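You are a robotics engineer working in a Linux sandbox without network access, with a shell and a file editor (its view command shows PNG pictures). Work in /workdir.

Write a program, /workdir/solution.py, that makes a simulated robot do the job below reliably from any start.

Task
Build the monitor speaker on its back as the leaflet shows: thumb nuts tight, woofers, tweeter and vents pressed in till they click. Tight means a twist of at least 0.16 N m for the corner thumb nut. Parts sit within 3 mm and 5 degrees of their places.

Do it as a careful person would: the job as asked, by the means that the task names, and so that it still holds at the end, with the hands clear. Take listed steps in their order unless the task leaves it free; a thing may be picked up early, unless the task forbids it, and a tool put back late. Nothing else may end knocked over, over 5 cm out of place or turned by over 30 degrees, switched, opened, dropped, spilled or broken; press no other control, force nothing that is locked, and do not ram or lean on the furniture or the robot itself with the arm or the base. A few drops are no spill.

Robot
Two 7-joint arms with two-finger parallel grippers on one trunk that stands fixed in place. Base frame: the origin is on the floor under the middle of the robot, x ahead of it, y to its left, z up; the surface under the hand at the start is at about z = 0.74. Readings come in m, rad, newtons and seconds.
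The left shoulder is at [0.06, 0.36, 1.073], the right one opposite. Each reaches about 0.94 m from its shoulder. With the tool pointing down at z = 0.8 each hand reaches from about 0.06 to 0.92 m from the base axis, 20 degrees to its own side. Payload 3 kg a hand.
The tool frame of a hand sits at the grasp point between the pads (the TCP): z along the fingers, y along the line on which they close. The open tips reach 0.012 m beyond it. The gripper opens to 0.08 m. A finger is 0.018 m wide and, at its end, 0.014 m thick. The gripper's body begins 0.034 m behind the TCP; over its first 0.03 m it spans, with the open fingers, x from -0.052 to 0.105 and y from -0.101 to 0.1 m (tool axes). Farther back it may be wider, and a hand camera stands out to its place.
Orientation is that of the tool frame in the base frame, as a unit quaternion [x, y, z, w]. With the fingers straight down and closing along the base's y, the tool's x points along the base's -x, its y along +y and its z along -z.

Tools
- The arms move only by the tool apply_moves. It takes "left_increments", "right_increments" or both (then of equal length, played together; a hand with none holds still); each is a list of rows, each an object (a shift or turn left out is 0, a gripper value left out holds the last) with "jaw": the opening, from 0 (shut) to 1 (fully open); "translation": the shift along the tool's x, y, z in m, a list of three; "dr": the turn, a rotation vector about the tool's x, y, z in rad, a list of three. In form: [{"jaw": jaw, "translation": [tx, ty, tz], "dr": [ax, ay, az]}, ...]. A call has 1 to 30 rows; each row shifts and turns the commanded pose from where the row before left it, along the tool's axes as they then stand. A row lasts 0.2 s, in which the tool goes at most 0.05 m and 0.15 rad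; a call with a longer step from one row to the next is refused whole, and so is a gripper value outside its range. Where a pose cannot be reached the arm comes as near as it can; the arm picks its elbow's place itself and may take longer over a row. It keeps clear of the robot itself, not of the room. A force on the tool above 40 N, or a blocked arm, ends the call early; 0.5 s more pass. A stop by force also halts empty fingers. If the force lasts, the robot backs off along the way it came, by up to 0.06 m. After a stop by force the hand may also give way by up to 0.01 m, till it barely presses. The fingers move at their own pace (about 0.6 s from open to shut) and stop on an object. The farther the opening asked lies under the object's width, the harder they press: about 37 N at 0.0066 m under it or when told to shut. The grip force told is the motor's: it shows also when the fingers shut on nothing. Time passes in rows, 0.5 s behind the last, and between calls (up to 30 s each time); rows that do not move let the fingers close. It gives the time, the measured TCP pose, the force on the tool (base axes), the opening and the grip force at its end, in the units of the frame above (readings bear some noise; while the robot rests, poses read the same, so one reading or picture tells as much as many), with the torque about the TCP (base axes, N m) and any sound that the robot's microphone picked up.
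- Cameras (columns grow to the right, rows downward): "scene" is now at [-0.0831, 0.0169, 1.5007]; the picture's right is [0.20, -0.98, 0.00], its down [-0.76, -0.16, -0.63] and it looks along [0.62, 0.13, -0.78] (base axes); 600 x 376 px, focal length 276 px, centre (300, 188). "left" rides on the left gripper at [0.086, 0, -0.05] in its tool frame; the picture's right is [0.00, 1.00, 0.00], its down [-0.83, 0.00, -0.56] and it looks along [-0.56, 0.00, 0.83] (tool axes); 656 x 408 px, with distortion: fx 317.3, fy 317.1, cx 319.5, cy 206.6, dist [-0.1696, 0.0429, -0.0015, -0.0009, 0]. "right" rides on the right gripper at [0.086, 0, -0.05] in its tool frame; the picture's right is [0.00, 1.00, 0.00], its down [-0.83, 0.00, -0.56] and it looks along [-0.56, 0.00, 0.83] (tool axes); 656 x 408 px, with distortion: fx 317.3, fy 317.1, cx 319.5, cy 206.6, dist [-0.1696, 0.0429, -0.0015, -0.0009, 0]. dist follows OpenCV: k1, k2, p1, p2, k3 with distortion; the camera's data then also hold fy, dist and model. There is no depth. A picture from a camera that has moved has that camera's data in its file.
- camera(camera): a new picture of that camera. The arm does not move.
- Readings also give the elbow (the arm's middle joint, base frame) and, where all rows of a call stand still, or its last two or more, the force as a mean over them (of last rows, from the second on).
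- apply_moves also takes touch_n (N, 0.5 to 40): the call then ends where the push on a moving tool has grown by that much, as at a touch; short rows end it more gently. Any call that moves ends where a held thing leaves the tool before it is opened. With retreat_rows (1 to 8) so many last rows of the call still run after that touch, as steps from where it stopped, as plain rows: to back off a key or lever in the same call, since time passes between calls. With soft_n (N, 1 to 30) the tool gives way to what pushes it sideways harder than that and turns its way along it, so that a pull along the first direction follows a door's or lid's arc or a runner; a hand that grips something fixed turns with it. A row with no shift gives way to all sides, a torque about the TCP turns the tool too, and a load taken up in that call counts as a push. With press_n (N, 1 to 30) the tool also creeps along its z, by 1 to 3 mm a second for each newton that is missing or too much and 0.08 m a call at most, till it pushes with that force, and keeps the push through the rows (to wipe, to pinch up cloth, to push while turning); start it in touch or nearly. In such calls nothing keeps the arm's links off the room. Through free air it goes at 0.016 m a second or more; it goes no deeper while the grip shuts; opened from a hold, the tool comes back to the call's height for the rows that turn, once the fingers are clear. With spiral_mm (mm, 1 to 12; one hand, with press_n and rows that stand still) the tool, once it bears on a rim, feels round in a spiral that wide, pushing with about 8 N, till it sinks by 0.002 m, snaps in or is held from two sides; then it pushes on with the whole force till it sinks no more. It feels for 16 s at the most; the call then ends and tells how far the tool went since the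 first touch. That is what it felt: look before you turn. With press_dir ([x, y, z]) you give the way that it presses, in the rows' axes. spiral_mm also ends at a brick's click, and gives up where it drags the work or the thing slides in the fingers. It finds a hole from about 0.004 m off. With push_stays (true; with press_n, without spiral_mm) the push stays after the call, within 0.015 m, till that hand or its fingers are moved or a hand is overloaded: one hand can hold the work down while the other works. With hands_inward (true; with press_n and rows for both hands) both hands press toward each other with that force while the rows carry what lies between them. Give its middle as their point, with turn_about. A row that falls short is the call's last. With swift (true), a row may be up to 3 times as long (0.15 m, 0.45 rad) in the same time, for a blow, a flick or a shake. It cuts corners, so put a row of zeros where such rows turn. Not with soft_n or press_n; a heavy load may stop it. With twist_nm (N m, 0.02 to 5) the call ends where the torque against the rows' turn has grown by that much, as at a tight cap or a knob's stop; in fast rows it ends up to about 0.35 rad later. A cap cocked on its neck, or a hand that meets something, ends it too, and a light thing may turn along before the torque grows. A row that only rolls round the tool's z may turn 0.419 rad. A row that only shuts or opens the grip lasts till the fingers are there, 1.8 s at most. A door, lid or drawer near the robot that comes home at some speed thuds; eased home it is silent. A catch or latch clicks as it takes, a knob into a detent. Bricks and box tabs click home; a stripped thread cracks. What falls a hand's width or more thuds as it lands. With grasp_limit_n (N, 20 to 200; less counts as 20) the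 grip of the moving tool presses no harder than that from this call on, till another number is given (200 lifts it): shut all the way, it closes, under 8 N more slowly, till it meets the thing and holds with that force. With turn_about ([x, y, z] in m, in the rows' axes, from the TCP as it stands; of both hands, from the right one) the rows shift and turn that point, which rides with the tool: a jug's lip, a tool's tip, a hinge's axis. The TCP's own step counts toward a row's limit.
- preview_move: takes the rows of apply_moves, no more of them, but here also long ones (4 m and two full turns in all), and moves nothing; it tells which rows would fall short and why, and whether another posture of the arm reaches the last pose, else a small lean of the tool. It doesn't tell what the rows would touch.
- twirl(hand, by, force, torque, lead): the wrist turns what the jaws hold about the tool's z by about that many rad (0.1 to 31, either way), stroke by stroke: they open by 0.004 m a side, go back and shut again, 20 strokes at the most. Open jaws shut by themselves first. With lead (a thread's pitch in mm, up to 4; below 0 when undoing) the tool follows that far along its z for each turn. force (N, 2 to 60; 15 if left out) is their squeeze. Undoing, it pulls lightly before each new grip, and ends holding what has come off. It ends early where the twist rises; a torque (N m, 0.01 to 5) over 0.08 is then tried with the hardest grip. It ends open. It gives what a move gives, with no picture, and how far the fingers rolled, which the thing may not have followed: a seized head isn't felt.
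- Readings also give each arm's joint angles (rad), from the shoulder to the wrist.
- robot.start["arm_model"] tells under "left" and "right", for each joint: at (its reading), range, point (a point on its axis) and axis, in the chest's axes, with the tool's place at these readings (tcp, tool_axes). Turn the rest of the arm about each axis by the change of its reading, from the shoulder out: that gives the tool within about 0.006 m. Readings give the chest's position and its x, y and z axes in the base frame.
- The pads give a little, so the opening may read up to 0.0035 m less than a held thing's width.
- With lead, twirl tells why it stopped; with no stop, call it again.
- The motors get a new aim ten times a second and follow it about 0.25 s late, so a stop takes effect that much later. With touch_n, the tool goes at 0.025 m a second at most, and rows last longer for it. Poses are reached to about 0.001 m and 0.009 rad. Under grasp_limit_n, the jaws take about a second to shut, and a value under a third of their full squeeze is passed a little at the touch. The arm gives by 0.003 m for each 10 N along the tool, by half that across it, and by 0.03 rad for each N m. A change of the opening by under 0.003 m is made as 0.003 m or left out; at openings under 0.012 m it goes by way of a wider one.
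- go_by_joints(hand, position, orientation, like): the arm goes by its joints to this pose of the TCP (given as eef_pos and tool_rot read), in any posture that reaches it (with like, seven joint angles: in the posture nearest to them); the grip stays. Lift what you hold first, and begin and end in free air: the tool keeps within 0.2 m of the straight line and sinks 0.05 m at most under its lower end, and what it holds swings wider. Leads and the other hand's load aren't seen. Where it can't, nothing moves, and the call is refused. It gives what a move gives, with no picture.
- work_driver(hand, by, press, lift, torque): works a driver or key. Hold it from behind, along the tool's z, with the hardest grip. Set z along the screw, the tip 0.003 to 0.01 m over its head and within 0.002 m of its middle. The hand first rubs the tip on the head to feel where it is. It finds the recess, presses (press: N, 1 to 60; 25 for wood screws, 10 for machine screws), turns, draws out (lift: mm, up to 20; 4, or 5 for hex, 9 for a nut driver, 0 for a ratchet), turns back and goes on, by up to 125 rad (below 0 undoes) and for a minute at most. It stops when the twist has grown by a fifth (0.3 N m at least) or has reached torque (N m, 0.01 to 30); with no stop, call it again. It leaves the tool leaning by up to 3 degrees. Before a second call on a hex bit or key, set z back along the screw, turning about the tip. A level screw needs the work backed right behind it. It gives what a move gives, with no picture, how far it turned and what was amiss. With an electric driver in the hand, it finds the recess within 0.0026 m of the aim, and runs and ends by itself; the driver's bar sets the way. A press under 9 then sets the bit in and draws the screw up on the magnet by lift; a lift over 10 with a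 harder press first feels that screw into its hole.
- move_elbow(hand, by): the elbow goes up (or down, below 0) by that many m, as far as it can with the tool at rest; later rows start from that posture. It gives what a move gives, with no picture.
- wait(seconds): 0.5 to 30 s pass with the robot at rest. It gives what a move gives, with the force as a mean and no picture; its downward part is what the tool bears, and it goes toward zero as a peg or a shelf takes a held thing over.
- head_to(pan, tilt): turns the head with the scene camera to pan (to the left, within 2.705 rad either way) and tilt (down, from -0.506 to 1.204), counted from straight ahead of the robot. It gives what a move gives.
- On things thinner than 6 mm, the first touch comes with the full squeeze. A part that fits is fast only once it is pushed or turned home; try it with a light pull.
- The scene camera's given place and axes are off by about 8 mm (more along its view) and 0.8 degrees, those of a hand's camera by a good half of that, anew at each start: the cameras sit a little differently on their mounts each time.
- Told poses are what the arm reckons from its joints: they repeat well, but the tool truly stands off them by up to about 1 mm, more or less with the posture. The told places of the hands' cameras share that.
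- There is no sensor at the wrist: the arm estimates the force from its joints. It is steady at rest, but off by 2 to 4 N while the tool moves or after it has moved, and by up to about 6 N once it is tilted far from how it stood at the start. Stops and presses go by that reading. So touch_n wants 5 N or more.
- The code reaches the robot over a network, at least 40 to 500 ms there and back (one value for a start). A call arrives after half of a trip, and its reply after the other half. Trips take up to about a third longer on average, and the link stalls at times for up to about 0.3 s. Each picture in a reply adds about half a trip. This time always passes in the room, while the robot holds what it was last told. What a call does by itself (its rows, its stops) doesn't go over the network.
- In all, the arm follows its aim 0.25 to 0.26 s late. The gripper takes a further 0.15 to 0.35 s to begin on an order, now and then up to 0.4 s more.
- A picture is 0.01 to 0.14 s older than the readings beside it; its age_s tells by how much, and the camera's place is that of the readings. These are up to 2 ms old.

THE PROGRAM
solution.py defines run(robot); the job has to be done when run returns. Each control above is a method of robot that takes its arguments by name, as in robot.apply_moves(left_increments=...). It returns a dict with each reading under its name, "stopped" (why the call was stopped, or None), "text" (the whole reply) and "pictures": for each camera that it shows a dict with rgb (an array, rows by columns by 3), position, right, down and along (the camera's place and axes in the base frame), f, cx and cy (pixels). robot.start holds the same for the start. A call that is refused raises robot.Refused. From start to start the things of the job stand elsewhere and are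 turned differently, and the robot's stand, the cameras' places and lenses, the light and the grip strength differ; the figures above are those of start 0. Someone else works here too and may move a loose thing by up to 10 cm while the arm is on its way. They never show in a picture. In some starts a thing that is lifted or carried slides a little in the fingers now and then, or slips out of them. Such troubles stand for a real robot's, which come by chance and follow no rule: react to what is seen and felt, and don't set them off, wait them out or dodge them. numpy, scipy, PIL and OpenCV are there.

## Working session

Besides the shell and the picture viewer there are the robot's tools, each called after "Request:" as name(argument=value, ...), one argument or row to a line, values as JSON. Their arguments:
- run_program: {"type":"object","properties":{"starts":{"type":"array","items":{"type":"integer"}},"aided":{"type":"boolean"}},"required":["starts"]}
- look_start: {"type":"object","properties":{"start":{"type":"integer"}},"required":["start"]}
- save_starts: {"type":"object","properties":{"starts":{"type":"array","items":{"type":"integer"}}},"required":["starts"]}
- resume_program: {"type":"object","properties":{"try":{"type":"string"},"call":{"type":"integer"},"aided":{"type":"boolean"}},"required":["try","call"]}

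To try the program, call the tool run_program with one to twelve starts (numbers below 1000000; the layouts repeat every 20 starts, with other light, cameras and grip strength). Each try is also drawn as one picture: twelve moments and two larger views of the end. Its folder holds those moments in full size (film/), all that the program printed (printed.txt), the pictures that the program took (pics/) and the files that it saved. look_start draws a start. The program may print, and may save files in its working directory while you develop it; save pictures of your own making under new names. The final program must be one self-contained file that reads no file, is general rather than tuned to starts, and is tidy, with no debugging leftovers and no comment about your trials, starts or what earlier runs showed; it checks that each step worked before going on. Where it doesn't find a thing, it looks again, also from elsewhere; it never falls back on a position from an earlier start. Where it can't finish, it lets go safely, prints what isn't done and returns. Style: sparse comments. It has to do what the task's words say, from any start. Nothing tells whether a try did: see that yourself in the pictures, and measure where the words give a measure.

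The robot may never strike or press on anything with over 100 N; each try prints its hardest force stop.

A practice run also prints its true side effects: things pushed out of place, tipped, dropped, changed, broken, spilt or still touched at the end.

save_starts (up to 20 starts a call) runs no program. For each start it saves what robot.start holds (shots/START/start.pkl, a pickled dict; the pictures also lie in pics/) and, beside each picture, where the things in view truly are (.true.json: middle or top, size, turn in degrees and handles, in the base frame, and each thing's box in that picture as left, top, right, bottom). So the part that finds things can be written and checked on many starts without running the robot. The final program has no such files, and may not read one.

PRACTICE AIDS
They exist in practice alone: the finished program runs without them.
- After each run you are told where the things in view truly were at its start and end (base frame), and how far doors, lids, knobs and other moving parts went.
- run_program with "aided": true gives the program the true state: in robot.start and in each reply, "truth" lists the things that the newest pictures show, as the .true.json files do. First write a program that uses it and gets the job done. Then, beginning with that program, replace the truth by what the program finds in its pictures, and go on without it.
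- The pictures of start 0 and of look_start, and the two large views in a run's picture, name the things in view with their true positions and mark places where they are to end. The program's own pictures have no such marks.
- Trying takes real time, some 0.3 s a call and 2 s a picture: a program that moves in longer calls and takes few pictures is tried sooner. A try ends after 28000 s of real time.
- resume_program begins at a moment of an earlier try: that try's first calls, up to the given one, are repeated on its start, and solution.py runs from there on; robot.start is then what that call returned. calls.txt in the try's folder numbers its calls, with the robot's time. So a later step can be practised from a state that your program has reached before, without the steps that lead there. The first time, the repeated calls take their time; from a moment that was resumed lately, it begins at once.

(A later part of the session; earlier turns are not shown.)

Request:
run_program(
  starts=[110,111,112,113,114,115,116,117,118,119],
)

```text
start 110: the program ran to its end; ended at 1821 s after 877 calls; force stops 0; side effects: none; picture: runs/024_start110/film.png
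truly, at the start (base frame, m): speaker frame middle [0.624, 0.191, 0.792], turned -153.0 degrees; crossover board middle [0.417, -0.09, 0.75], turned 86.0 degrees; damping pad middle [0.424, 0.488, 0.755], turned 56.0 degrees; damping pad middle [0.368, 0.372, 0.755], turned -149.0 degrees; long side board middle [0.614, 0.435, 0.783], turned -79.0 degrees; long side board middle [0.659, 0.444, 0.783], turned -79.0 degrees; short side board middle [0.559, 0.483, 0.783], turned -79.0 degrees; short side board middle [0.582, 0.369, 0.783], turned -79.0 degrees; front baffle middle [0.411, 0.178, 0.758], turned -86.0 degrees; corner thumb nut middle [0.624, -0.218, 0.747], turned -47.0 degrees; corner thumb nut middle [0.333, -0.051, 0.747], turned 164.0 degrees; corner thumb nut middle [0.484, -0.235, 0.747], turned -89.0 degrees; corner thumb nut middle [0.389, -0.255, 0.747], turned 134.0 degrees; tweeter middle [0.364, 0.011, 0.752], turned -70.0 degrees; bass vent middle [0.602, -0.001, 0.751], turned -97.0 degrees; bass vent middle [0.375, -0.173, 0.751], turned 6.0 degrees
truly, at the end (base frame, m): speaker frame middle [0.618, 0.204, 0.792], turned -148.0 degrees; crossover board middle [0.618, 0.204, 0.764], turned -148.0 degrees; long side board middle [0.591, 0.245, 0.789], turned 32.0 degrees; long side board middle [0.644, 0.163, 0.789], turned -148.0 degrees; short side board middle [0.53, 0.149, 0.789], turned -58.0 degrees; short side board middle [0.706, 0.258, 0.789], turned -58.0 degrees; front baffle middle [0.618, 0.203, 0.828], turned -148.0 degrees; corner thumb nut middle [0.503, 0.191, 0.84], turned -33.0 degrees; corner thumb nut middle [0.732, 0.217, 0.84], turned -136.0 degrees; corner thumb nut middle [0.555, 0.107, 0.84], turned -38.0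 degrees; corner thumb nut middle [0.68, 0.3, 0.84], turned 158.0 degrees; tweeter middle [0.618, 0.203, 0.829], turned -34.0 degrees; bass vent middle [0.599, 0.234, 0.822], turned -49.0 degrees; bass vent middle [0.637, 0.172, 0.822], turned -42.0 degrees; woofer middle [0.702, -0.007, 0.759], turned 76.0 degrees; woofer middle [0.617, -0.138, 0.759], turned -25.0 degrees
long side board: the long side board slipped out of the fingers
long side board: the frame is not where it was
long side board: the frame is not where it was
short side board: the frame is not where it was
short side board: it did not go into its slots
short side board: the frame is not where it was
short side board: the frame is not where it was
short side board: the frame is not where it was
woofer: the left arm did not get where it was sent
woofer: the left arm did not get where it was sent
woofer: the left arm did not get where it was sent
woofer: the left arm did not get where it was sent
woofer: the left arm did not get where it was sent
woofer: the left arm did not get where it was sent
stopped: the left arm did not get where it was sent
not done: a woofer is not fitted; a woofer is not fitted

start 111: the program ran to its end; ended at 1444 s after 658 calls; force stops 0; side effects: none; picture: runs/024_start111/film.png
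truly, at the start (base frame, m): speaker frame middle [0.604, 0.088, 0.792], turned -7.0 degrees; crossover board middle [0.384, -0.119, 0.75], turned 150.0 degrees; damping pad middle [0.373, 0.358, 0.755], turned 56.0 degrees; damping pad middle [0.4, 0.261, 0.755], turned 34.0 degrees; long side board middle [0.576, 0.295, 0.783], turned -100.0 degrees; long side board middle [0.62, 0.287, 0.783], turned -100.0 degrees; short side board middle [0.542, 0.36, 0.783], turned -100.0 degrees; short side board middle [0.521, 0.246, 0.783], turned -100.0 degrees; front baffle middle [0.4, 0.087, 0.758], turned -90.0 degrees; corner thumb nut middle [0.42, -0.413, 0.747], turned -5.0 degrees; corner thumb nut middle [0.399, -0.195, 0.747], turned -99.0 degrees; corner thumb nut middle [0.349, -0.214, 0.747], turned 138.0 degrees; corner thumb nut middle [0.584, -0.134, 0.747], turned -96.0 degrees; tweeter middle [0.509, -0.151, 0.752], turned 101.0 degrees; bass vent middle [0.427, -0.254, 0.751], turned -129.0 degrees; bass vent middle [0.351, -0.349, 0.751], turned 66.0 degrees
truly, at the end (base frame, m): speaker frame middle [0.604, 0.089, 0.792], turned -9.0 degrees; long side board middle [0.611, 0.137, 0.789], turned -9.0 degrees; long side board middle [0.597, 0.041, 0.789], turned -9.0 degrees; short side board middle [0.502, 0.104, 0.789], turned -99.0 degrees; short side board middle [0.707, 0.074, 0.789], turned -99.0 degrees; front baffle middle [0.604, 0.089, 0.828], turned 171.0 degrees; corner thumb nut middle [0.494, 0.056, 0.84], turned -1.0 degrees; corner thumb nut middle [0.714, 0.122, 0.84], turned -56.0 degrees; corner thumb nut middle [0.7, 0.025, 0.84], turned 138.0 degrees; corner thumb nut middle [0.509, 0.153, 0.84], turned -116.0 degrees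; tweeter middle [0.604, 0.089, 0.829], turned 123.0 degrees; bass vent middle [0.61, 0.124, 0.822], turned -82.0 degrees; bass vent middle [0.599, 0.053, 0.822], turned 93.0 degrees; woofer middle [0.543, 0.098, 0.822], turned -171.0 degrees; woofer middle [0.666, 0.079, 0.822], turned -126.0 degrees; white piano key middle [0.423, -0.615, 0.752], turned -88.0 degrees
the speaker is built

start 112: the program ran to its end; ended at 2369 s after 1077 calls; force stops 1, the hardest at 40 N; side effects: none; picture: runs/024_start112/film.png
truly, at the start (base frame, m): speaker frame middle [0.604, 0.042, 0.792], turned -84.0 degrees; crossover board middle [0.355, -0.215, 0.75], turned -57.0 degrees; damping pad middle [0.451, 0.359, 0.755], turned -15.0 degrees; damping pad middle [0.354, 0.28, 0.755], turned 158.0 degrees; long side board middle [0.588, 0.306, 0.783], turned -86.0 degrees; long side board middle [0.632, 0.309, 0.783], turned -86.0 degrees; short side board middle [0.538, 0.36, 0.783], turned -86.0 degrees; short side board middle [0.547, 0.244, 0.783], turned -86.0 degrees; front baffle middle [0.404, 0.05, 0.758], turned -69.0 degrees; corner thumb nut middle [0.386, -0.378, 0.747], turned -23.0 degrees; corner thumb nut middle [0.434, -0.324, 0.747], turned -34.0 degrees; corner thumb nut middle [0.606, -0.345, 0.747], turned 70.0 degrees; corner thumb nut middle [0.57, -0.184, 0.747], turned 85.0 degrees; tweeter middle [0.42, -0.118, 0.752], turned -177.0 degrees; bass vent middle [0.727, -0.117, 0.751], turned -88.0 degrees; bass vent middle [0.502, -0.174, 0.751], turned 135.0 degrees
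truly, at the end (base frame, m): speaker frame middle [0.6, 0.043, 0.792], turned -88.0 degrees; crossover board middle [0.599, 0.043, 0.764], turned -88.0 degrees; damping pad middle [0.598, 0.105, 0.769], turned 92.0 degrees; long side board middle [0.649, 0.044, 0.789], turned -88.0 degrees; long side board middle [0.551, 0.041, 0.789], turned -88.0 degrees; short side board middle [0.605, -0.061, 0.789], turned -178.0 degrees; front baffle middle [0.6, 0.043, 0.828], turned -88.0 degrees; corner thumb nut middle [0.555, -0.063, 0.84], turned -12.0 degrees; corner thumb nut middle [0.653, -0.059, 0.84], turned -19.0 degrees; corner thumb nut middle [0.529, 0.186, 0.751], turned 10.0 degrees; corner thumb nut middle [0.645, 0.149, 0.84], turned 15.0 degrees; tweeter middle [0.42, -0.118, 0.752], turned -177.0 degrees; bass vent middle [0.727, -0.117, 0.751], turned -88.0 degrees; bass vent middle [0.502, -0.174, 0.751], turned 135.0 degrees; woofer middle [0.602, -0.244, 0.759], turned 173.0 degrees; woofer middle [0.743, -0.221, 0.759], turned -100.0 degrees
damping pad: it does not sit right
damping pad: the damping pad slipped out of the fingers
damping pad: the fingers missed the damping pad
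damping pad: the fingers met something on their way to the damping pad
damping pad: the damping pad slipped out of the fingers
damping pad: the damping pad slipped out of the fingers
thumb nut: it came off its stud
thumb nut: it was not found
thumb nut: it was not found
thumb nut: it was not found
thumb nut: it was not found
thumb nut: it was not found
stopped: it was not found
not done: a thumb nut is not fitted; a tweeter is not fitted; a bass vent is not fitted; a bass vent is not fitted; a woofer is not fitted; a woofer is not fitted

start 113: the program ran to its end; ended at 1726 s after 710 calls; force stops 0; side effects: none; picture: runs/024_start113/film.png
truly, at the start (base frame, m): speaker frame middle [0.573, 0.096, 0.792], turned -89.0 degrees; crossover board middle [0.384, -0.067, 0.75], turned 144.0 degrees; damping pad middle [0.416, 0.363, 0.755], turned -66.0 degrees; damping pad middle [0.688, 0.252, 0.755], turned 17.0 degrees; long side board middle [0.566, 0.341, 0.783], turned -87.0 degrees; long side board middle [0.611, 0.343, 0.783], turned -87.0 degrees; short side board middle [0.518, 0.396, 0.783], turned -87.0 degrees; short side board middle [0.524, 0.28, 0.783], turned -87.0 degrees; front baffle middle [0.383, 0.12, 0.758], turned -95.0 degrees; corner thumb nut middle [0.435, -0.212, 0.747], turned -128.0 degrees; corner thumb nut middle [0.566, -0.051, 0.747], turned -159.0 degrees; corner thumb nut middle [0.365, -0.179, 0.747], turned 109.0 degrees; corner thumb nut middle [0.701, -0.209, 0.747], turned -155.0 degrees; tweeter middle [0.614, -0.136, 0.752], turned -35.0 degrees; bass vent middle [0.681, 0.052, 0.751], turned 136.0 degrees; bass vent middle [0.349, -0.289, 0.751], turned 66.0 degrees
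truly, at the end (base frame, m): speaker frame middle [0.572, 0.095, 0.792], turned -88.0 degrees; long side board middle [0.524, 0.093, 0.789], turned -88.0 degrees; short side board middle [0.577, -0.009, 0.789], turned 2.0 degrees; front baffle middle [0.573, 0.094, 0.828], turned -87.0 degrees; corner thumb nut middle [0.519, 0.197, 0.84], turned -141.0 degrees; corner thumb nut middle [0.527, -0.011, 0.84], turned 122.0 degrees; corner thumb nut middle [0.617, 0.2, 0.84], turned 108.0 degrees; corner thumb nut middle [0.625, -0.007, 0.84], turned 124.0 degrees; tweeter middle [0.573, 0.094, 0.829], turned -15.0 degrees; bass vent middle [0.609, 0.096, 0.822], turned -1.0 degrees; bass vent middle [0.537, 0.092, 0.822], turned -4.0 degrees; woofer middle [0.57, 0.156, 0.822], turned -100.0 degrees; woofer middle [0.575, 0.032, 0.822], turned -110.0 degrees; white piano key middle [0.423, -0.565, 0.752], turned -88.0 degrees; top panel middle [0.37, -0.74, 0.758], turned -90.0 degrees; black piano key middle [0.443, -0.513, 0.752], turned -90.0 degrees
damping pad: the damping pad slipped out of the fingers
damping pad: it does not sit right
the speaker is built

start 114: the program ran to its end; ended at 1468 s after 630 calls; force stops 0; side effects: none; picture: runs/024_start114/film.png
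truly, at the start (base frame, m): speaker frame middle [0.573, 0.15, 0.792], turned -16.0 degrees; crossover board middle [0.416, -0.309, 0.75], turned 174.0 degrees; damping pad middle [0.39, 0.472, 0.755], turned 65.0 degrees; damping pad middle [0.439, 0.36, 0.755], turned -90.0 degrees; long side board middle [0.575, 0.363, 0.783], turned -94.0 degrees; long side board middle [0.62, 0.361, 0.783], turned -94.0 degrees; short side board middle [0.534, 0.424, 0.783], turned -94.0 degrees; short side board middle [0.526, 0.308, 0.783], turned -94.0 degrees; front baffle middle [0.357, 0.13, 0.758], turned -90.0 degrees; corner thumb nut middle [0.449, 0.007, 0.747], turned 31.0 degrees; corner thumb nut middle [0.37, -0.021, 0.747], turned -63.0 degrees; corner thumb nut middle [0.477, -0.067, 0.747], turned -48.0 degrees; corner thumb nut middle [0.547, -0.138, 0.747], turned -174.0 degrees; tweeter middle [0.656, -0.102, 0.752], turned 35.0 degrees; bass vent middle [0.302, -0.115, 0.751], turned -117.0 degrees; bass vent middle [0.371, -0.119, 0.751], turned -175.0 degrees
truly, at the end (base frame, m): speaker frame middle [0.574, 0.146, 0.792], turned -20.0 degrees; long side board middle [0.557, 0.1, 0.789], turned -20.0 degrees; short side board middle [0.476, 0.18, 0.789], turned -110.0 degrees; front baffle middle [0.574, 0.145, 0.828], turned 160.0 degrees; corner thumb nut middle [0.688, 0.157, 0.84], turned -25.0 degrees; corner thumb nut middle [0.655, 0.064, 0.84], turned -75.0 degrees; corner thumb nut middle [0.46, 0.135, 0.84], turned 153.0 degrees; tweeter middle [0.574, 0.145, 0.829], turned 77.0 degrees; bass vent middle [0.587, 0.179, 0.822], turned -116.0 degrees; bass vent middle [0.562, 0.111, 0.822], turned -104.0 degrees; woofer middle [0.633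, 0.124, 0.822], turned 151.0 degrees; woofer middle [0.516, 0.166, 0.822], turned 70.0 degrees; top panel middle [0.32, -0.69, 0.758], turned -90.0 degrees; white piano key middle [0.373, -0.515, 0.752], turned -88.0 degrees; contact board middle [0.402, -0.69, 0.745], turned -90.0 degrees; black piano key middle [0.393, -0.463, 0.752], turned -90.0 degrees
the speaker is built

start 115: the program ran to its end; ended at 188 s after 111 calls; force stops 0; side effects: none; picture: runs/024_start115/film.png
truly, at the start (base frame, m): speaker frame middle [0.61, 0.052, 0.792], turned -94.0 degrees; crossover board middle [0.741, -0.314, 0.75], turned 96.0 degrees; damping pad middle [0.427, 0.439, 0.755], turned -96.0 degrees; damping pad middle [0.484, 0.299, 0.755], turned 132.0 degrees; long side board middle [0.65, 0.346, 0.783], turned -80.0 degrees; long side board middle [0.694, 0.354, 0.783], turned -80.0 degrees; short side board middle [0.596, 0.396, 0.783], turned -80.0 degrees; short side board middle [0.615, 0.282, 0.783], turned -80.0 degrees; front baffle middle [0.456, 0.089, 0.758], turned -86.0 degrees; corner thumb nut middle [0.517, -0.305, 0.747], turned 91.0 degrees; corner thumb nut middle [0.397, -0.157, 0.747], turned -37.0 degrees; corner thumb nut middle [0.436, -0.34, 0.747], turned -55.0 degrees; corner thumb nut middle [0.446, -0.231, 0.747], turned -137.0 degrees; tweeter middle [0.403, -0.083, 0.752], turned 41.0 degrees; bass vent middle [0.614, -0.123, 0.751], turned 77.0 degrees; bass vent middle [0.636, -0.207, 0.751], turned -40.0 degrees
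truly, at the end (base frame, m): speaker frame middle [0.61, 0.052, 0.792], turned -94.0 degrees; crossover board middle [0.741, -0.314, 0.75], turned 96.0 degrees; damping pad middle [0.427, 0.439, 0.755], turned -96.0 degrees; damping pad middle [0.484, 0.299, 0.755], turned 132.0 degrees; long side board middle [0.65, 0.346, 0.783], turned -80.0 degrees; long side board middle [0.694, 0.354, 0.783], turned -80.0 degrees; short side board middle [0.596, 0.396, 0.783], turned -80.0 degrees; short side board middle [0.615, 0.282, 0.783], turned -80.0 degrees; front baffle middle [0.456, 0.089, 0.758], turned -86.0 degrees; corner thumb nut middle [0.517, -0.305, 0.747], turned 91.0 degrees; corner thumb nut middle [0.397, -0.157, 0.747], turned -37.0 degrees; corner thumb nut middle [0.436, -0.34, 0.747], turned -55.0 degrees; corner thumb nut middle [0.446, -0.231, 0.747], turned -137.0 degrees; tweeter middle [0.403, -0.083, 0.752], turned 41.0 degrees; bass vent middle [0.614, -0.123, 0.751], turned 77.0 degrees; bass vent middle [0.636, -0.207, 0.751], turned -40.0 degrees
stopped: the front baffle was not found
not done: a crossover board is not fitted; a damping pad is not fitted; a damping pad is not fitted; a long side board is not fitted; a long side board is not fitted; a short side board is not fitted; a short side board is not fitted; a front baffle is not fitted; a thumb nut is not fitted; a thumb nut is not fitted; a thumb nut is not fitted; a thumb nut is not fitted; a tweeter is not fitted; a bass vent is not fitted; a bass vent is not fitted; a woofer is not fitted; a woofer is not fitted

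start 116: the program ran to its end; ended at 633 s after 306 calls; force stops 0; side effects: none; picture: runs/024_start116/film.png
truly, at the start (base frame, m): speaker frame middle [0.56, -0.026, 0.792], turned -162.0 degrees; crossover board middle [0.459, -0.438, 0.75], turned -178.0 degrees; damping pad middle [0.348, 0.223, 0.755], turned -128.0 degrees; damping pad middle [0.666, 0.187, 0.755], turned 44.0 degrees; long side board middle [0.518, 0.254, 0.783], turned -86.0 degrees; long side board middle [0.563, 0.257, 0.783], turned -86.0 degrees; short side board middle [0.469, 0.309, 0.783], turned -86.0 degrees; short side board middle [0.478, 0.193, 0.783], turned -86.0 degrees; front baffle middle [0.337, -0.044, 0.758], turned -86.0 degrees; corner thumb nut middle [0.476, -0.168, 0.747], turned -66.0 degrees; corner thumb nut middle [0.319, -0.316, 0.747], turned -98.0 degrees; corner thumb nut middle [0.397, -0.282, 0.747], turned -64.0 degrees; corner thumb nut middle [0.468, -0.222, 0.747], turned 130.0 degrees; tweeter middle [0.35, -0.226, 0.752], turned 164.0 degrees; bass vent middle [0.564, -0.375, 0.751], turned -51.0 degrees; bass vent middle [0.534, -0.26, 0.751], turned -99.0 degrees
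truly, at the end (base frame, m): speaker frame middle [0.527, -0.048, 0.792], turned 155.0 degrees; crossover board middle [0.527, -0.048, 0.764], turned 155.0 degrees; damping pad middle [0.469, -0.022, 0.769], turned 155.0 degrees; damping pad middle [0.583, -0.076, 0.769], turned -25.0 degrees; long side board middle [0.505, -0.093, 0.789], turned 155.0 degrees; long side board middle [0.547, -0.004, 0.789], turned 155.0 degrees; short side board middle [0.432, -0.005, 0.789], turned -115.0 degrees; short side board middle [0.621, -0.092, 0.789], turned -115.0 degrees; front baffle middle [0.527, -0.048, 0.828], turned -25.0 degrees; corner thumb nut middle [0.476, -0.168, 0.747], turned -66.0 degrees; corner thumb nut middle [0.319, -0.316, 0.747], turned -98.0 degrees; corner thumb nut middle [0.6, -0.136, 0.84], turned -25.0 degrees; corner thumb nut middle [0.468, -0.222, 0.747], turned 130.0 degrees; tweeter middle [0.35, -0.226, 0.752], turned 164.0 degrees; bass vent middle [0.564, -0.375, 0.751], turned -51.0 degrees; bass vent middle [0.534, -0.26, 0.751], turned -99.0 degrees
thumb nut: it came off its stud
thumb nut: the thumb nut slipped out of the fingers
thumb nut: it is out of reach
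thumb nut: it is out of reach
thumb nut: it is out of reach
thumb nut: it is out of reach
stopped: it is out of reach
not done: a thumb nut is not fitted; a thumb nut is not fitted; a thumb nut is not fitted; a thumb nut is not fitted; a tweeter is not fitted; a bass vent is not fitted; a bass vent is not fitted; a woofer is not fitted; a woofer is not fitted

start 117: the program ran to its end; ended at 1425 s after 659 calls; force stops 0; side effects: none; picture: runs/024_start117/film.png
truly, at the start (base frame, m): speaker frame middle [0.598, 0.111, 0.792], turned -90.0 degrees; crossover board middle [0.443, -0.06, 0.75], turned 106.0 degrees; damping pad middle [0.501, 0.429, 0.755], turned -9.0 degrees; damping pad middle [0.475, 0.327, 0.755], turned 62.0 degrees; long side board middle [0.643, 0.386, 0.783], turned -112.0 degrees; long side board middle [0.685, 0.369, 0.783], turned -112.0 degrees; short side board middle [0.623, 0.457, 0.783], turned -112.0 degrees; short side board middle [0.58, 0.349, 0.783], turned -112.0 degrees; front baffle middle [0.446, 0.147, 0.758], turned -97.0 degrees; corner thumb nut middle [0.511, -0.179, 0.747], turned 38.0 degrees; corner thumb nut middle [0.492, -0.233, 0.747], turned 77.0 degrees; corner thumb nut middle [0.551, -0.061, 0.747], turned -158.0 degrees; corner thumb nut middle [0.413, -0.195, 0.747], turned -66.0 degrees; tweeter middle [0.727, 0.066, 0.752], turned -110.0 degrees; bass vent middle [0.379, -0.133, 0.751], turned -155.0 degrees; bass vent middle [0.567, -0.271, 0.751], turned -158.0 degrees
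truly, at the end (base frame, m): speaker frame middle [0.597, 0.107, 0.792], turned -91.0 degrees; long side board middle [0.548, 0.109, 0.789], turned -91.0 degrees; long side board middle [0.646, 0.107, 0.789], turned -91.0 degrees; short side board middle [0.6, 0.211, 0.789], turned -2.0 degrees; short side board middle [0.596, 0.004, 0.789], turned -1.0 degrees; front baffle middle [0.597, 0.106, 0.828], turned -91.0 degrees; corner thumb nut middle [0.55, 0.212, 0.84], turned 71.0 degrees; corner thumb nut middle [0.546, 0.004, 0.84], turned 75.0 degrees; corner thumb nut middle [0.644, 0.002, 0.84], turned 164.0 degrees; corner thumb nut middle [0.648, 0.21, 0.84], turned -92.0 degrees; tweeter middle [0.597, 0.106, 0.829], turned -9.0 degrees; bass vent middle [0.633, 0.106, 0.822], turned -15.0 degrees; bass vent middle [0.561, 0.107, 0.822], turned -15.0 degrees; woofer middle [0.598, 0.168, 0.822], turned 123.0 degrees; woofer middle [0.595, 0.044, 0.822], turned -69.0 degrees; top panel middle [0.42, -0.69, 0.758], turned -90.0 degrees
the speaker is built

start 118: the program ran to its end; ended at 2602 s after 1261 calls; force stops 0; side effects: none; picture: runs/024_start118/film.png
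truly, at the start (base frame, m): speaker frame middle [0.563, 0.19, 0.792], turned -89.0 degrees; crossover board middle [0.393, -0.17, 0.75], turned 164.0 degrees; damping pad middle [0.394, 0.482, 0.755], turned 158.0 degrees; damping pad middle [0.395, 0.351, 0.755], turned 27.0 degrees; long side board middle [0.608, 0.439, 0.783], turned -102.0 degrees; long side board middle [0.652, 0.43, 0.783], turned -102.0 degrees; short side board middle [0.576, 0.505, 0.783], turned -102.0 degrees; short side board middle [0.552, 0.391, 0.783], turned -102.0 degrees; front baffle middle [0.393, 0.166, 0.758], turned -74.0 degrees; corner thumb nut middle [0.574, -0.143, 0.747], turned -105.0 degrees; corner thumb nut middle [0.6, 0.035, 0.747], turned 141.0 degrees; corner thumb nut middle [0.664, -0.081, 0.747], turned -138.0 degrees; corner thumb nut middle [0.392, -0.011, 0.747], turned 156.0 degrees; tweeter middle [0.695, -0.175, 0.752], turned -168.0 degrees; bass vent middle [0.656, 0.128, 0.751], turned 89.0 degrees; bass vent middle [0.526, 0.028, 0.751], turned 33.0 degrees
truly, at the end (base frame, m): speaker frame middle [0.561, 0.191, 0.792], turned -92.0 degrees; crossover board middle [0.562, 0.191, 0.764], turned 89.0 degrees; damping pad middle [0.564, 0.253, 0.769], turned -92.0 degrees; damping pad middle [0.561, 0.13, 0.769], turned 88.0 degrees; long side board middle [0.512, 0.193, 0.789], turned -92.0 degrees; long side board middle [0.61, 0.19, 0.789], turned -91.0 degrees; front baffle middle [0.561, 0.191, 0.828], turned -91.0 degrees; corner thumb nut middle [0.607, 0.086, 0.84], turned -75.0 degrees; corner thumb nut middle [0.613, 0.294, 0.84], turned 69.0 degrees; corner thumb nut middle [0.509, 0.088, 0.84], turned 138.0 degrees; corner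 thumb nut middle [0.515, 0.296, 0.84], turned 125.0 degrees; tweeter middle [0.561, 0.191, 0.829], turned -158.0 degrees; bass vent middle [0.656, 0.128, 0.751], turned 89.0 degrees; bass vent middle [0.597, 0.19, 0.822], turned 13.0 degrees; woofer middle [0.48, 0.42, 0.759], turned -111.0 degrees; woofer middle [0.595, -0.074, 0.759], turned 106.0 degrees
tweeter: its seat is out of reach
bass vent: it was not found
bass vent: it was not found
bass vent: it was not found
bass vent: it was not found
bass vent: it was not found
bass vent: it was not found
stopped: it was not found
not done: a bass vent is not fitted; a woofer is not fitted; a woofer is not fitted

start 119: the program ran to its end; ended at 1550 s after 656 calls; force stops 0; side effects: none; picture: runs/024_start119/film.png
truly, at the start (base frame, m): speaker frame middle [0.608, 0.117, 0.792], turned -88.0 degrees; crossover board middle [0.745, 0.089, 0.75], turned 44.0 degrees; damping pad middle [0.484, 0.369, 0.755], turned 30.0 degrees; damping pad middle [0.391, 0.346, 0.755], turned 64.0 degrees; long side board middle [0.721, 0.403, 0.783], turned -93.0 degrees; long side board middle [0.766, 0.4, 0.783], turned -93.0 degrees; short side board middle [0.679, 0.463, 0.783], turned -93.0 degrees; short side board middle [0.673, 0.347, 0.783], turned -93.0 degrees; front baffle middle [0.445, 0.143, 0.758], turned -88.0 degrees; corner thumb nut middle [0.717, -0.174, 0.747], turned -1.0 degrees; corner thumb nut middle [0.638, -0.147, 0.747], turned -34.0 degrees; corner thumb nut middle [0.557, -0.062, 0.747], turned 20.0 degrees; corner thumb nut middle [0.492, -0.181, 0.747], turned -21.0 degrees; tweeter middle [0.69, -0.044, 0.752], turned 3.0 degrees; bass vent middle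 [0.484, -0.296, 0.751], turned -48.0 degrees; bass vent middle [0.75, -0.049, 0.751], turned -30.0 degrees
truly, at the end (base frame, m): speaker frame middle [0.606, 0.119, 0.792], turned -90.0 degrees; long side board middle [0.557, 0.12, 0.789], turned -90.0 degrees; short side board middle [0.607, 0.223, 0.789], turned -1.0 degrees; short side board middle [0.606, 0.016, 0.789], turned 0.0 degrees; front baffle middle [0.606, 0.119, 0.828], turned -91.0 degrees; corner thumb nut middle [0.558, 0.224, 0.84], turned 5.0 degrees; corner thumb nut middle [0.556, 0.016, 0.84], turned -46.0 degrees; corner thumb nut middle [0.654, 0.015, 0.84], turned -11.0 degrees; corner thumb nut middle [0.656, 0.223, 0.84], turned -113.0 degrees; tweeter middle [0.606, 0.119, 0.829], turned -56.0 degrees; bass vent middle [0.642, 0.119, 0.822], turned 14.0 degrees; bass vent middle [0.57, 0.12, 0.822], turned 163.0 degrees; woofer middle [0.607, 0.181, 0.822], turned 61.0 degrees; woofer middle [0.605, 0.057, 0.822], turned -1.0 degrees; top panel middle [0.42, -0.69, 0.758], turned -90.0 degrees; panel rest middle [0.42, -0.69, 0.747], turned -90.0 degrees
the speaker is built
```

```bash
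cd /workdir; grep -n "PRINT\|======" runs/024_start110/log.txt | grep -v inspect | head -60
```

```text
50:====== 36 crossover board [0. 0.]
86:====== 61 damping pad [63.  0.]
120:====== 84 damping pad [-63.   0.]
151:====== 104 long side board [  0. -49.]
162:PRINT long side board: the long side board slipped out of the fingers
200:====== 136 long side board [ 0. 49.]
230:PRINT long side board: the frame is not where it was
259:PRINT long side board: the frame is not where it was
312:====== 221 short side board [104.   0.]
339:PRINT short side board: the frame is not where it was
529:PRINT short side board: it did not go into its slots
563:PRINT short side board: the frame is not where it was
607:PRINT short side board: the frame is not where it was
635:PRINT short side board: the frame is not where it was
686:====== 491 short side board [-104.    0.]
731:====== 522 front baffle [0. 0.]
766:====== 546 thumb nut [104. -49.]
819:====== 589 thumb nut [104.  49.]
874:====== 635 thumb nut [-104.  -49.]
932:====== 683 thumb nut [-104.   49.]
983:====== 724 tweeter [0. 0.]
1030:====== 761 bass vent [  0. -36.]
1104:====== 818 bass vent [ 0. 36.]
1159:====== 862 woofer [62.  0.]
1164:PRINT woofer: the left arm did not get where it was sent
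1168:PRINT woofer: the left arm did not get where it was sent
1172:PRINT woofer: the left arm did not get where it was sent
1176:PRINT woofer: the left arm did not get where it was sent
1180:PRINT woofer: the left arm did not get where it was sent
1184:PRINT woofer: the left arm did not get where it was sent
1185:PRINT stopped: the left arm did not get where it was sent
1187:PRINT not done: a woofer is not fitted; a woofer is not fitted
```

```bash
cd /workdir && sed -n '151,345p;1140,1170p' runs/024_start110/log.txt | cut -c1-210
```

```text
====== 104 long side board [  0. -49.]
-- pick left long side board 
  #105 199s l x3  [567.8 162.2 930.3] -62.7 [ 0.  2. -2.] g57.6 0N 
  #106 201s l x7  [612.8 435.8 930. ] -78.8 [-1.  0. -0.] g23.5 0N 
  #107 202s l x1 touch=12 [613.1 435.5 928. ] -78.6 [-0.  2.  2.] g23.5 0N 
 loc 29 board rack [1.45 0.89 0.  ] [0.  0.  0.1] 0.62 n286
 loc 29 board rack [1.47 0.91 0.  ] [0.   0.   0.09] 0.61 n280
  #109 207s l x3 touch=12 [614.3 436.7 833.1] -78.6 [ 1.  1. -1.] g23.5 0N 
  #110 209s l x5 touch=8 [614.8 436.1 813.1] -78.6 [ 1.  1. -1.] g23.5 0N 
  #111 210s l x1 grasp=200 [614.8 436.1 813.1] -78.6 [ 1.  1. -1.] g5.5 30N 
  #112 apply_moves TROUBLE the long side board slipped out of the fingers [614.6 436.5 842.5] 
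PRINT long side board: the long side board slipped out of the fingers
-- pick left long side board 
  #113 213s l x2  [614.6 436.4 853.4] -78.6 [ 0.  1. -2.] g0.0 23N stopped in row 1 (left hand): the held thing left the tool; the commanded pose is now the measured one
  #114 217s l x2 touch=9 [614.1 436.6 929.7] -78.6 [ 0. -2. -1.] g0.0 24N 
  #115 219s l x1  [657.8 445.7 929.7] -78.6 [ 0.  1. -1.] g24.0 0N 
  #116 221s l x1 touch=12 [658.4 445.4 928.5] -78.6 [ 2.  1. -1.] g24.0 0N 
 loc 30 board rack [0.18 0.08 0.  ] [ 0.    0.   -0.17] 0.67 n326
  #118 226s l x3 touch=12 [658.6 445.  832.7] -78.6 [ 0.  1. -1.] g24.0 0N 
  #119 227s l x5 touch=8 [658.8 445.1 813.1] -78.6 [-0.  1.  0.] g24.0 0N 
  #120 228s l x1 grasp=200 [658.9 445.1 813.1] -78.6 [0. 1. 0.] g5.5 30N 
  #121 230s l x3  [658.6 445.5 842.8] -78.6 [-0.  0. -1.] g5.5 30N 
-- approach left 
  #122 231s l x2  [658.5 445.2 929.4] -78.6 [-1. -1. -4.] g5.5 30N 
  #123 233s l x10  [645.9 148.2 930.2] -152.9 [1. 0. 1.] g5.5 30N 
 loc 31 speaker frame [-0.61 -0.76 -0.61] [0.   0.   0.17] 0.79 n286
  #125 238s r x17  [704.  -43.4 969.7] 107.4 [-0.  0.  1.] g79.9 0N 
-- watch left 
 loc 32 speaker frame [0.79 1.97 0.23] [ 0.    0.   -1.02] 0.56 n345
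 held 32 long side board [-1.2 -0.4  0.3] [0.3 0.  0. ] 0.70 n156
   -> [111.76 111.34] [ -0.9 -47.8 125.6] [ -0.2  -0.4 179.8]
  #127 241s l x1 touch=12 [646.7 147.5 896.4] -152.9 [ 2.  0. -1.] g5.5 30N 
 loc 33 speaker frame [0.7  0.08 0.13] [ 0.    0.   -0.11] 0.70 n239
-- watch left 
 loc 34 speaker frame [-0.55  1.87  0.02] [ 0.    0.   -0.85] 0.51 n226
 held 34 long side board [-0.1 -0.2 -0. ] [0.2 0.  0. ] 0.71 n157
   -> [77.18 76.72] [ -0.6 -48.3  90.9] [ -0.2  -0.7 179.9]
  #130 243s l x1 touch=12 [647.1 147.6 893.6] -152.9 [ 1.  1. -2.] g5.5 30N 
-- sway_down left   
  #131 248s l x24 touch=7 [647.5 147.8 883.7] -152.9 [-1.  1. -1.] g5.5 30N 
   -> True [  0.  -48.7  78.2] [  0.1  -0.2 179.9]
-- watch left 
 loc 35 speaker frame [-0.68  2.04 -0.01] [ 0.  0. -1.] 0.50 n183
 held 35 long side board [ 0.3  0.  -0.2] [ 0.1 -0.1 -0. ] 0.75 n141
   -> [64.3  64.67] [  0.2 -48.6  78.5] [  0.2  -0.4 179.9]
  #133 249s l x1 touch=12 [646.5 147.5 881.7] -152.9 [-1.  0. -0.] g5.5 30N 
  #134 253s l x14 touch=8 [647.2 147.1 819. ] -153.0 [-3.  2.  4.] g5.5 30N 
  #135 254s l x1  [647.2 147.2 819. ] -152.9 [ 1.  1. -3.] g16.6 0N 
  #136 256s l x5  [647.1 146.7 876.6] -152.9 [ 1.  1. -2.] g16.6 0N 
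====== 136 long side board [ 0. 49.]
-- pick left long side board 
  #137 260s r x17  [ 299.1 -598.8 1049.5] -0.1 [1. 0. 1.] g79.9 0N 
  #138 261s l x2  [646.9 147.4 928.3] -152.9 [-1. -0. -2.] g16.6 0N 
  #139 264s l x10  [614.9 436.  929.1] -78.6 [ 1. -0.  1.] g24.5 0N 
  #140 265s l x1 touch=12 [614.8 436.2 927.3] -78.7 [ 1. -1. -0.] g24.5 0N 
 loc 36 board rack [-0.01 -0.58  0.  ] [ 0.  0. -0.] 0.66 n323
  #142 270s l x3 touch=12 [615.  435.1 831.8] -78.7 [ 1.  0. -1.] g24.5 0N 
  #143 271s l x1  [615.1 435.2 831.9] -78.7 [ 1.  0. -1.] g24.5 0N 
  #144 272s l x1  [614.8 436.1 833.1] -78.7 [ 1. -0. -1.] g24.5 0N 
  #145 272s l x1  [613.8 436.  833.1] -78.7 [ 1. -0. -1.] g24.5 0N 
  #146 274s l x5 touch=8 [613.8 435.8 813. ] -78.7 [ 0. -1. -2.] g24.5 0N 
  #147 275s l x1 grasp=200 [613.7 435.9 812.9] -78.7 [ 0. -1. -2.] g5.5 30N 
  #148 276s l x3  [613.9 435.4 843.2] -78.6 [-1. -2. -2.] g5.5 30N 
-- approach left 
  #149 278s l x2  [613.7 435.5 929. ] -78.7 [ 0. -1. -3.] g5.5 30N 
  #150 281s l x14  [601.8 234.9 930.2] 26.9 [0. 0. 2.] g5.5 30N 
 loc 37 speaker frame [ 0.13 -0.27 -1.13] [ 0.    0.   -0.06] 0.76 n232
  #152 285s r x17  [659.7  44.5 969.6] 107.3 [-1. -0.  0.] g79.9 0N 
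-- watch left 
 loc 38 speaker frame [ 0.55 -0.79  0.  ] [ 0.    0.   -0.47] 0.49 n290
 held 38 long side board [-2.8  1.  -0.5] [-0.3  0.2 -0.1] 0.60 n130
   -> [112.48 111.96] [  2.4  50.3 126.2] [0.5 0.2 0.3]
  #154 288s l x1 touch=12 [600.1 233.  894.7] 27.3 [-0.  0. -2.] g5.5 30N 
  #155 289s l x1  [599.5 232.2 895. ] 26.7 [-0.  1. -2.] g5.5 30N 
  #156 290s l x1  [599.3 232.2 896.1] 27.3 [-1.  1. -1.] g5.5 30N 
  #157 291s l x1  [599.5 232.1 894.7] 27.3 [-1.  2. -2.] g5.5 30N 
 loc 39 speaker frame [ 0.56  0.3  -0.98] [ 0.  0. -0.] 0.70 n191
-- watch left 
 loc 40 speaker frame [-2.98  2.25 -0.07] [ 0.   0.  -0.5] 0.47 n258
PRINT long side board: the frame is not where it was
-- set_down left 
  #160 296s r x17  [ 299.6 -598.4 1049.8] -0.1 [0. 1. 0.] g79.9 0N 
  #161 297s l x1  [600.2 232.1 930.1] 26.8 [-1. -1.  1.] g5.5 30N 
  #162 300s l x14  [613.7 438.2 929.6] -78.4 [ 0. -0.  1.] g5.5 30N 
  #163 304s l x2 touch=12 [613.1 438.5 842.7] -78.8 [-1. -2.  1.] g5.5 30N 
  #164 305s l x1 touch=12 [612.9 438.5 834.1] -78.8 [1. 1. 0.] g5.5 30N 
  #165 307s l x5 touch=7 [613.2 438.3 812.8] -78.8 [-0.  1. -0.] g5.5 30N stopped in row 5 (left hand): TOUCH
  #166 308s l x1  [613.1 438.3 812.8] -78.8 [-0.  1. -0.] g16.6 0N 
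  #167 309s l x3  [612.6 438.4 852.2] -78.7 [-0.  0. -2.] g16.6 0N 
-- pick left long side board 
  #168 310s l x2  [612.6 438.  930.2] -78.8 [ 0. -1. -1.] g16.6 0N 
  #169 312s l x1  [613.8 436.  930.2] -78.2 [ 1.  1. -1.] g24.5 0N 
  #170 313s l x1 touch=12 [614.1 436.  927.8] -78.2 [ 1.  1. -2.] g24.5 0N 
 loc 41 board rack [-0.8   0.35  0.  ] [0.   0.   0.02] 0.65 n315
  #172 317s l x3 touch=12 [613.4 436.5 832.8] -78.2 [-0. -0.  0.] g24.5 0N 
  #173 318s l x1  [613.4 436.4 833. ] -78.2 [-0. -0.  0.] g24.5 0N 
  #174 319s l x1  [613.4 436.4 832.9] -78.8 [ 1. -0. -0.] g24.5 0N 
  #175 320s l x1  [613.6 435.6 833. ] -78.8 [ 0. -0. -0.] g24.5 0N 
  #176 321s l x5 touch=8 [613.2 435.7 812.9] -78.8 [3. 0. 0.] g24.5 0N 
  #177 323s l x1 grasp=200 [613.3 435.7 813. ] -78.7 [2. 0. 0.] g5.5 30N 
  #178 324s l x3  [613.6 436.  843.1] -78.8 [ 2.  0. -1.] g5.5 29N 
-- approach left 
  #179 325s l x2  [613.3 434.9 929.5] -78.8 [-1. -0.  1.] g5.5 30N 
  #180 328s l x14  [602.8 234.3 929.3] 26.6 [-2.  1.  0.] g5.5 30N 
 loc 42 speaker frame [ 0.03  0.49 -0.98] [0.   0.   0.07] 0.72 n203
  #182 333s r x17  [660.6  44.3 967.4] 107.3 [-0.  0.  0.] g79.9 0N 
-- watch left 
 loc 43 speaker frame [-1.04 -0.98 -0.39] [ 0.    0.   -0.57] 0.48 n280
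PRINT long side board: the frame is not where it was
-- set_down left 
  #184 337s r x17  [ 299.3 -599.4 1049.8] 0.0 [-0.  1. -1.] g79.9 0N 
  #185 341s l x14  [613.5 434.5 929.9] -78.4 [ 1. -0. -0.] g5.5 30N 
  #186 345s l x2 touch=12 [614.2 435.4 843. ] -78.2 [ 0.  0. -1.] g5.5 30N 
  #187 346s l x1 touch=12 [613.9 435.8 834.5] -78.2 [ 1. -1.  1.] g5.5 30N 
  #188 346s l x1  [614.2 435.8 835.2] -78.7 [ 2. -2.  0.] g5.5 30N 
  #189 347s l x1  [614.2 435.7 835.1] -78.7 [ 2. -2.  0.] g5.5 30N 
  #190 348s l x1  [613.5 435.6 834.9] -78.7 [ 1. -2.  0.] g5.5 30N 
  #191 350s l x5 touch=7 [613.5 435.3 812.8] -78.6 [0. 1. 0.] g5.5 30N stopped in row 5 (left hand): TOUCH
  #192 351s l x1  [613.5 435.3 812.8] -78.6 [0. 0. 0.] g16.6 0N 
  #193 352s l x3  [613.2 435.3 852.3] -78.6 [ 0. -1. -2.] g16.6 0N 
-- pick left long side board 
  #194 354s l x2  [613.7 436.1 930.4] -78.6 [0. 0. 1.] g16.6 0N 
  #195 355s l x1  [613.8 436.3 929.9] -78.6 [ 2. -0.  0.] g24.5 0N 
  #196 356s l x1 touch=12 [613.6 436.3 928. ] -78.6 [1. 0. 0.] g24.5 0N 
 loc 44 board rack [-0.   -0.28  0.  ] [0.   0.   0.02] 0.70 n343
  #198 361s l x3 touch=12 [613.6 436.3 832.7] -78.6 [-0.  1.  0.] g24.5 0N 
  #199 362s l x1  [613.6 436.1 832.8] -78.6 [-0.  1.  0.] g24.5 0N 
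  #200 363s l x5 touch=8 [613.4 435.8 813. ] -78.6 [ 0.  2. -0.] g24.5 0N 
  #201 364s l x1 grasp=200 [613.4 435.9 812.8] -78.6 [-0.  2. -0.] g5.5 30N 
  #202 366s l x3  [613.7 435.7 843.2] -78.6 [-0. -1. -1.] g5.5 30N 
-- approach left 
  #203 367s l x2  [613.5 436.1 929.9] -78.6 [-1.  1.  0.] g5.5 30N 
  #204 371s l x14  [603.  235.2 929.8] 27.3 [ 0. -1. -0.] g5.5 30N 
 loc 45 speaker frame [ 0.05 -0.39 -0.8 ] [ 0.    0.   -0.06] 0.73 n212
  #206 375s r x17  [658.7  44.6 966.1] 107.2 [-1. -1.  1.] g79.9 0N 
-- watch left 
 loc 46 speaker frame [-2.    0.82 -0.28] [ 0.    0.   -0.77] 0.58 n336
 held 46 long side board [-1.6  0.7 -0.8] [-0.2  0.4 -0.1] 0.70 n152
   -> [113.25 111.95] [  1.8  49.9 126.6] [0.2 0.4 0.3]
  #208 378s l x1 touch=12 [602.5 234.2 894.9] 27.3 [1. 1. 0.] g5.5 30N 
  #209 379s l x1  [601.  233.2 896.1] 27.3 [1. 2. 0.] g5.5 30N 
  #210 380s l x1  [601.2 234.2 895.7] 26.8 [1. 1. 1.] g5.5 30N 
  #211 380s l x1  [601.2 234.1 895.8] 26.8 [1. 1. 1.] g5.5 30N 
 loc 47 speaker frame [-0.45 -0.21 -0.52] [ 0.    0.   -0.02] 0.69 n188
-- watch left 
 loc 48 speaker frame [-1.12  0.23 -0.03] [ 0.    0.   -0.82] 0.57 n328
 held 48 long side board [1.1 0.5 0.1] [-0.2  0.  -0.1] 0.72 n160
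   -> [77.98 78.09] [-0.4 50.  92. ] [ 0.1 -0.  -0.1]
  #214 383s l x1 touch=12 [602.5 233.8 891.8] 26.8 [1. 2. 2.] g5.5 30N 
  #215 384s l x1  [602.3 233.6 891.6] 26.8 [1. 2. 2.] g5.5 30N 
-- sway_down left   
  #216 389s l x24 touch=7 [602.2 233.5 882.6] 26.7 [ 1.  2. -2.] g5.5 30N 
   -> True [-0.2 49.1 78.8] [ 0.2  0.3 -0.2]
-- watch left 
 loc 49 speaker frame [-1.11  0.38 -0.07] [ 0.    0.   -0.84] 0.57 n300
 held 49 long side board [0.3 0.4 0.5] [-0.3 -0.3  0. ] 0.75 n139
   -> [64.26 64.41] [-0.1 49.8 78.3] [ 0.5 -0.  -0.2]
  #218 391s l x1 touch=12 [602.6 234.1 880.5] 26.8 [ 1.  3. -1.] g5.5 30N 
  #219 394s l x14 touch=8 [602.6 234.5 818.5] 26.9 [-1.  1. -0.] g5.5 30N stopped in row 14 (left hand): TOUCH
  #220 395s l x1  [602.6 233.3 818.5] 26.9 [ 0.  1. -0.] g16.6 0N 
  #221 397s l x5  [601.8 233.9 878.3] 26.8 [ 2. -2. -1.] g16.6 0N 
====== 221 short side board [104.   0.]
-- pick left short side board 
  #222 401s r x17  [ 297.9 -599.6 1050.6] -0.0 [ 0.  2. -0.] g79.9 0N 
  #223 402s l x2  [602.6 233.5 929.7] 26.8 [ 0. -0. -1.] g16.6 0N 
  #224 406s l x14  [580.6 369.1 929.6] -78.9 [-1. -1.  0.] g24.5 0N 
  #225 406s l x1 touch=12 [581.7 369.3 928. ] -78.6 [0. 1. 0.] g24.5 0N 
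 loc 50 board rack [-0.62 -0.02  0.  ] [0.   0.   0.09] 0.87 n352
  #227 411s l x3 touch=12 [580.3 369.  832.3] -78.6 [-0. -1.  0.] g24.5 0N 
  #228 412s l x1  [580.3 368.9 832.5] -78.6 [-0. -0.  0.] g24.5 0N 
  #229 413s l x1  [580.4 369.8 833.1] -78.1 [ 0. -0.  0.] g24.5 0N 
  #230 414s l x1  [580.6 370.2 832.7] -78.7 [-1.  1.  1.] g24.5 0N 
  #231 415s l x5 touch=8 [581.  369.8 813.1] -78.7 [0. 0. 0.] g24.5 0N 
  #232 416s l x1 grasp=200 [581.1 369.8 813.2] -78.7 [0. 0. 0.] g5.5 30N 
  #233 418s l x3  [580.6 370.2 842.9] -78.7 [ 0.  0. -1.] g5.5 30N 
-- approach left 
  #234 419s l x2  [580.7 370.3 930.1] -78.7 [ 1.  0. -2.] g5.5 30N 
  #235 420s l x5  [716.8 239.1 930.1] -63.1 [ 1.  1. -0.] g5.5 30N 
 loc 51 speaker frame [-0.08 -0.97 -0.98] [0.   0.   0.09] 0.74 n356
  #237 425s r x17  [606.2  69.8 965.7] 57.3 [-0.  1. -1.] g79.9 0N 
-- watch left 
 loc 52 speaker frame [-1.3   4.09 -0.76] [ 0.    0.   -0.52] 0.52 n318
 held 52 short side board [-2.9  0.2 -1.3] [-0.1  0.   0.1] 0.64 n82
   -> [112.98 113.17] [104.   -2.6 127.1] [  0.1  -0.3 -90.4]
  #239 428s l x1 touch=12 [715.  240.3 895.5] -62.7 [ 1. -0.  1.] g5.5 30N 
 loc 53 speaker frame [ 0.26  0.72 -0.79] [0.   0.   0.07] 0.61 n225
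-- watch left 
 loc 54 speaker frame [-1.32  2.73 -0.31] [ 0.    0.   -0.35] 0.48 n286
PRINT short side board: the frame is not where it was
-- set_down left 
  #242 433s r x17  [ 297.9 -598.5 1050.2] 0.1 [0. 1. 0.] g79.9 0N 
  #243 434s l x1  [714.7 239.4 929.2] -62.7 [ 1.  2. -1.] g5.5 30N 
  #244 436s l x5  [580.2 371.9 930.6] -78.1 [ 2. -0.  0.] g5.5 30N 
  #245 441s l x2 touch=12 [580.2 372.6 841.6] -78.1 [-0.  0. -1.] g5.5 30N 
  #246 442s l x1 touch=12 [580.2 372.1 834. ] -78.1 [ 1.  1. -1.] g5.5 30N 
  #847 1783s l x24 touch=7 [599.6 234.2 867.5] -57.9 [-0.  2.  1.] g23.8 30N 
   -> True [ 0.4 36.1 87.9] [ 0.   0.1 90.2]
  #848 1785s l x5 touch=7 [599.3 233.6 849.4] -57.9 [ 1.  0. -1.] g23.8 30N stopped in row 5 (left hand): TOUCH
  #849 1786s l x1 touch=7 [599.  234.  846.7] -58.4 [0. 0. 1.] g23.5 30N 
  #850 1787s l x1  [598.9 233.9 846.7] -58.4 [ 0. -0.  1.] g33.6 0N 
  #851 1788s l x3  [599.3 235.  876.4] -58.4 [ 2. -3. -1.] g33.6 0N 
-- press_home left bass vent 
 loc 132 bass vent [ 0.65 -0.47  2.76] [-1.91 -1.44 -0.  ] 0.75 n24
PRINT inspect bass vent [-0.7 -0.3  2.8 -0.2  2.4 -0. ] 3.2 0.75 24
  #853 1790s l x1 touch=12 [599.5 234.2 864.9] -58.4 [1. 0. 0.] g9.4 0N 
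  #854 1790s l x1 touch=12 [600.2 234.2 861.5] -58.6 [ 0. -1. -0.] g9.4 0N 
  #855 1792s l x1  [599.5 234.1 860.9] -58.0 [ 0. -2. -1.] g9.4 0N 
  #856 1792s l x1  [599.8 233.2 860.9] -58.0 [-0. -2.  0.] g9.4 0N 
  #857 1793s l x1  [599.8 233.6 861. ] -58.0 [ 0. -1.  0.] g9.4 0N 
  #858 1794s l x2 touch=7 [599.6 234.1 854.8] -57.9 [ 0. -2.  0.] g9.4 0N stopped in row 2 (left hand): TOUCH
  #859 1797s l x8 press=14 [599.8 234.  854.5] -58.4 [-4.  0. 15.] g9.4 0N 
  #860 1799s l x8 press=26 [599.6 234.2 853.8] -58.4 [-8.  2. 26.] g9.4 1N heard: snap
  #861 1800s l x3  [599.7 234.  873. ] -58.3 [ 1. -1. -1.] g9.4 0N 
  #862 1801s l x1 touch=9 [599.7 234.4 883.8] -58.4 [-0.  0. -1.] g9.4 0N 
====== 862 woofer [62.  0.]
-- pick left woofer 
  #863 1803s l x2  [599.4 233.7 930.2] -58.4 [ 0. -0. -1.] g9.4 0N 
  #864 1805s l x6  [695.3   3.7 930.5] -81.9 [ 0. -1.  0.] g76.3 0N 
  #865 1806s l x1 touch=9 [696.4   4.6 930.6] -81.9 [ 1. -2.  1.] g76.3 0N 
PRINT woofer: the left arm did not get where it was sent
-- pick left woofer 
  #866 1808s l x12  [700.2   6.9 930.9] -57.0 [-0.  0. -0.] g76.3 0N 
  #867 1809s l x9 touch=9 [701.    8.  930.7] -48.0 [-0.  1. -1.] g76.3 0N 
PRINT woofer: the left arm did not get where it was sent
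-- pick left woofer 
  #868 1810s l x6  [700.1   6.6 930.7] -48.6 [-1.  1. -0.] g76.3 0N 
```

```bash
cd /workdir && sed -n '1168,1190p' runs/024_start110/log.txt | cut -c1-210; ls runs/024_start110; tail -22 runs/024_start110/calls.txt | cut -c1-200; grep -n " r x\| r tw" runs/024_start110/log.txt | tail -5
```

```text
PRINT woofer: the left arm did not get where it was sent
-- pick left woofer 
  #868 1810s l x6  [700.1   6.6 930.7] -48.6 [-1.  1. -0.] g76.3 0N 
  #869 1811s l x6 touch=9 [699.2   5.4 930.8] -49.1 [-0.  1. -1.] g76.3 0N 
PRINT woofer: the left arm did not get where it was sent
-- pick left woofer 
  #870 1812s l x10  [699.3   5.5 930.9] -54.0 [-2.  2.  1.] g76.3 0N 
  #871 1813s l x10 touch=9 [700.    6.8 930.8] -58.4 [-0.  0.  1.] g76.3 0N 
PRINT woofer: the left arm did not get where it was sent
-- pick left woofer 
  #872 1814s l x7  [698.9   5.1 930.7] -57.8 [-0.  0.  0.] g76.3 0N 
  #873 1815s l x7 touch=9 [697.8   4.  930.9] -57.8 [ 0.  0. -1.] g76.3 0N 
PRINT woofer: the left arm did not get where it was sent
-- pick left woofer 
  #874 1816s l x16  [696.8   2.7 930.5] -58.8 [ 0. -0. -1.] g76.3 0N 
  #875 1817s l x16 touch=9 [696.3   1.8 930.3] -60.3 [-1. -0. -1.] g76.3 0N 
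PRINT woofer: the left arm did not get where it was sent
PRINT stopped: the left arm did not get where it was sent
  #876 1821s l x17  [ 301.9  601.3 1047. ] -0.3 [ 1. -0. -2.] g76.3 0N 
PRINT not done: a woofer is not fitted; a woofer is not fitted
real 1947
calls.txt
dbg
film
film.png
log.txt
pics
printed.txt
solution.py
state
856 1791.5 s apply_moves
857 1792.4 s apply_moves
858 1793.2 s apply_moves
859 1794.5 s apply_moves
860 1796.8 s apply_moves
861 1799.0 s apply_moves
862 1800.2 s apply_moves
863 1801.3 s apply_moves
864 1802.6 s apply_moves
865 1804.8 s apply_moves
866 1805.7 s apply_moves
867 1807.7 s apply_moves
868 1808.8 s apply_moves
869 1809.9 s apply_moves
870 1810.7 s apply_moves
871 1811.8 s apply_moves
872 1812.7 s apply_moves
873 1813.8 s apply_moves
874 1814.7 s apply_moves
875 1815.7 s apply_moves
876 1816.6 s apply_moves
877 1821.3 s apply_moves
1117:  #829 1749s r x4  [599.1 -12.6 930.1] 82.0 [ 1.  2. -3.] g15.8 30N 
1118:  #830 1751s r x7  [449.4   1.2 959.9] 90.0 [ 2.  1. -1.] g15.8 30N 
1124:  #836 1763s r x1  [450.5   1.3 960. ] 90.2 [-0.  2. -1.] g25.9 0N 
1125:  #837 1764s r x3  [449.4 -32.9 997.4] 90.0 [ 1.  1. -1.] g25.9 0N 
1126:  #838 1768s r x17  [ 298.4 -599.8 1051.4] -0.2 [ 1.  1. -1.] g25.9 0N 
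```

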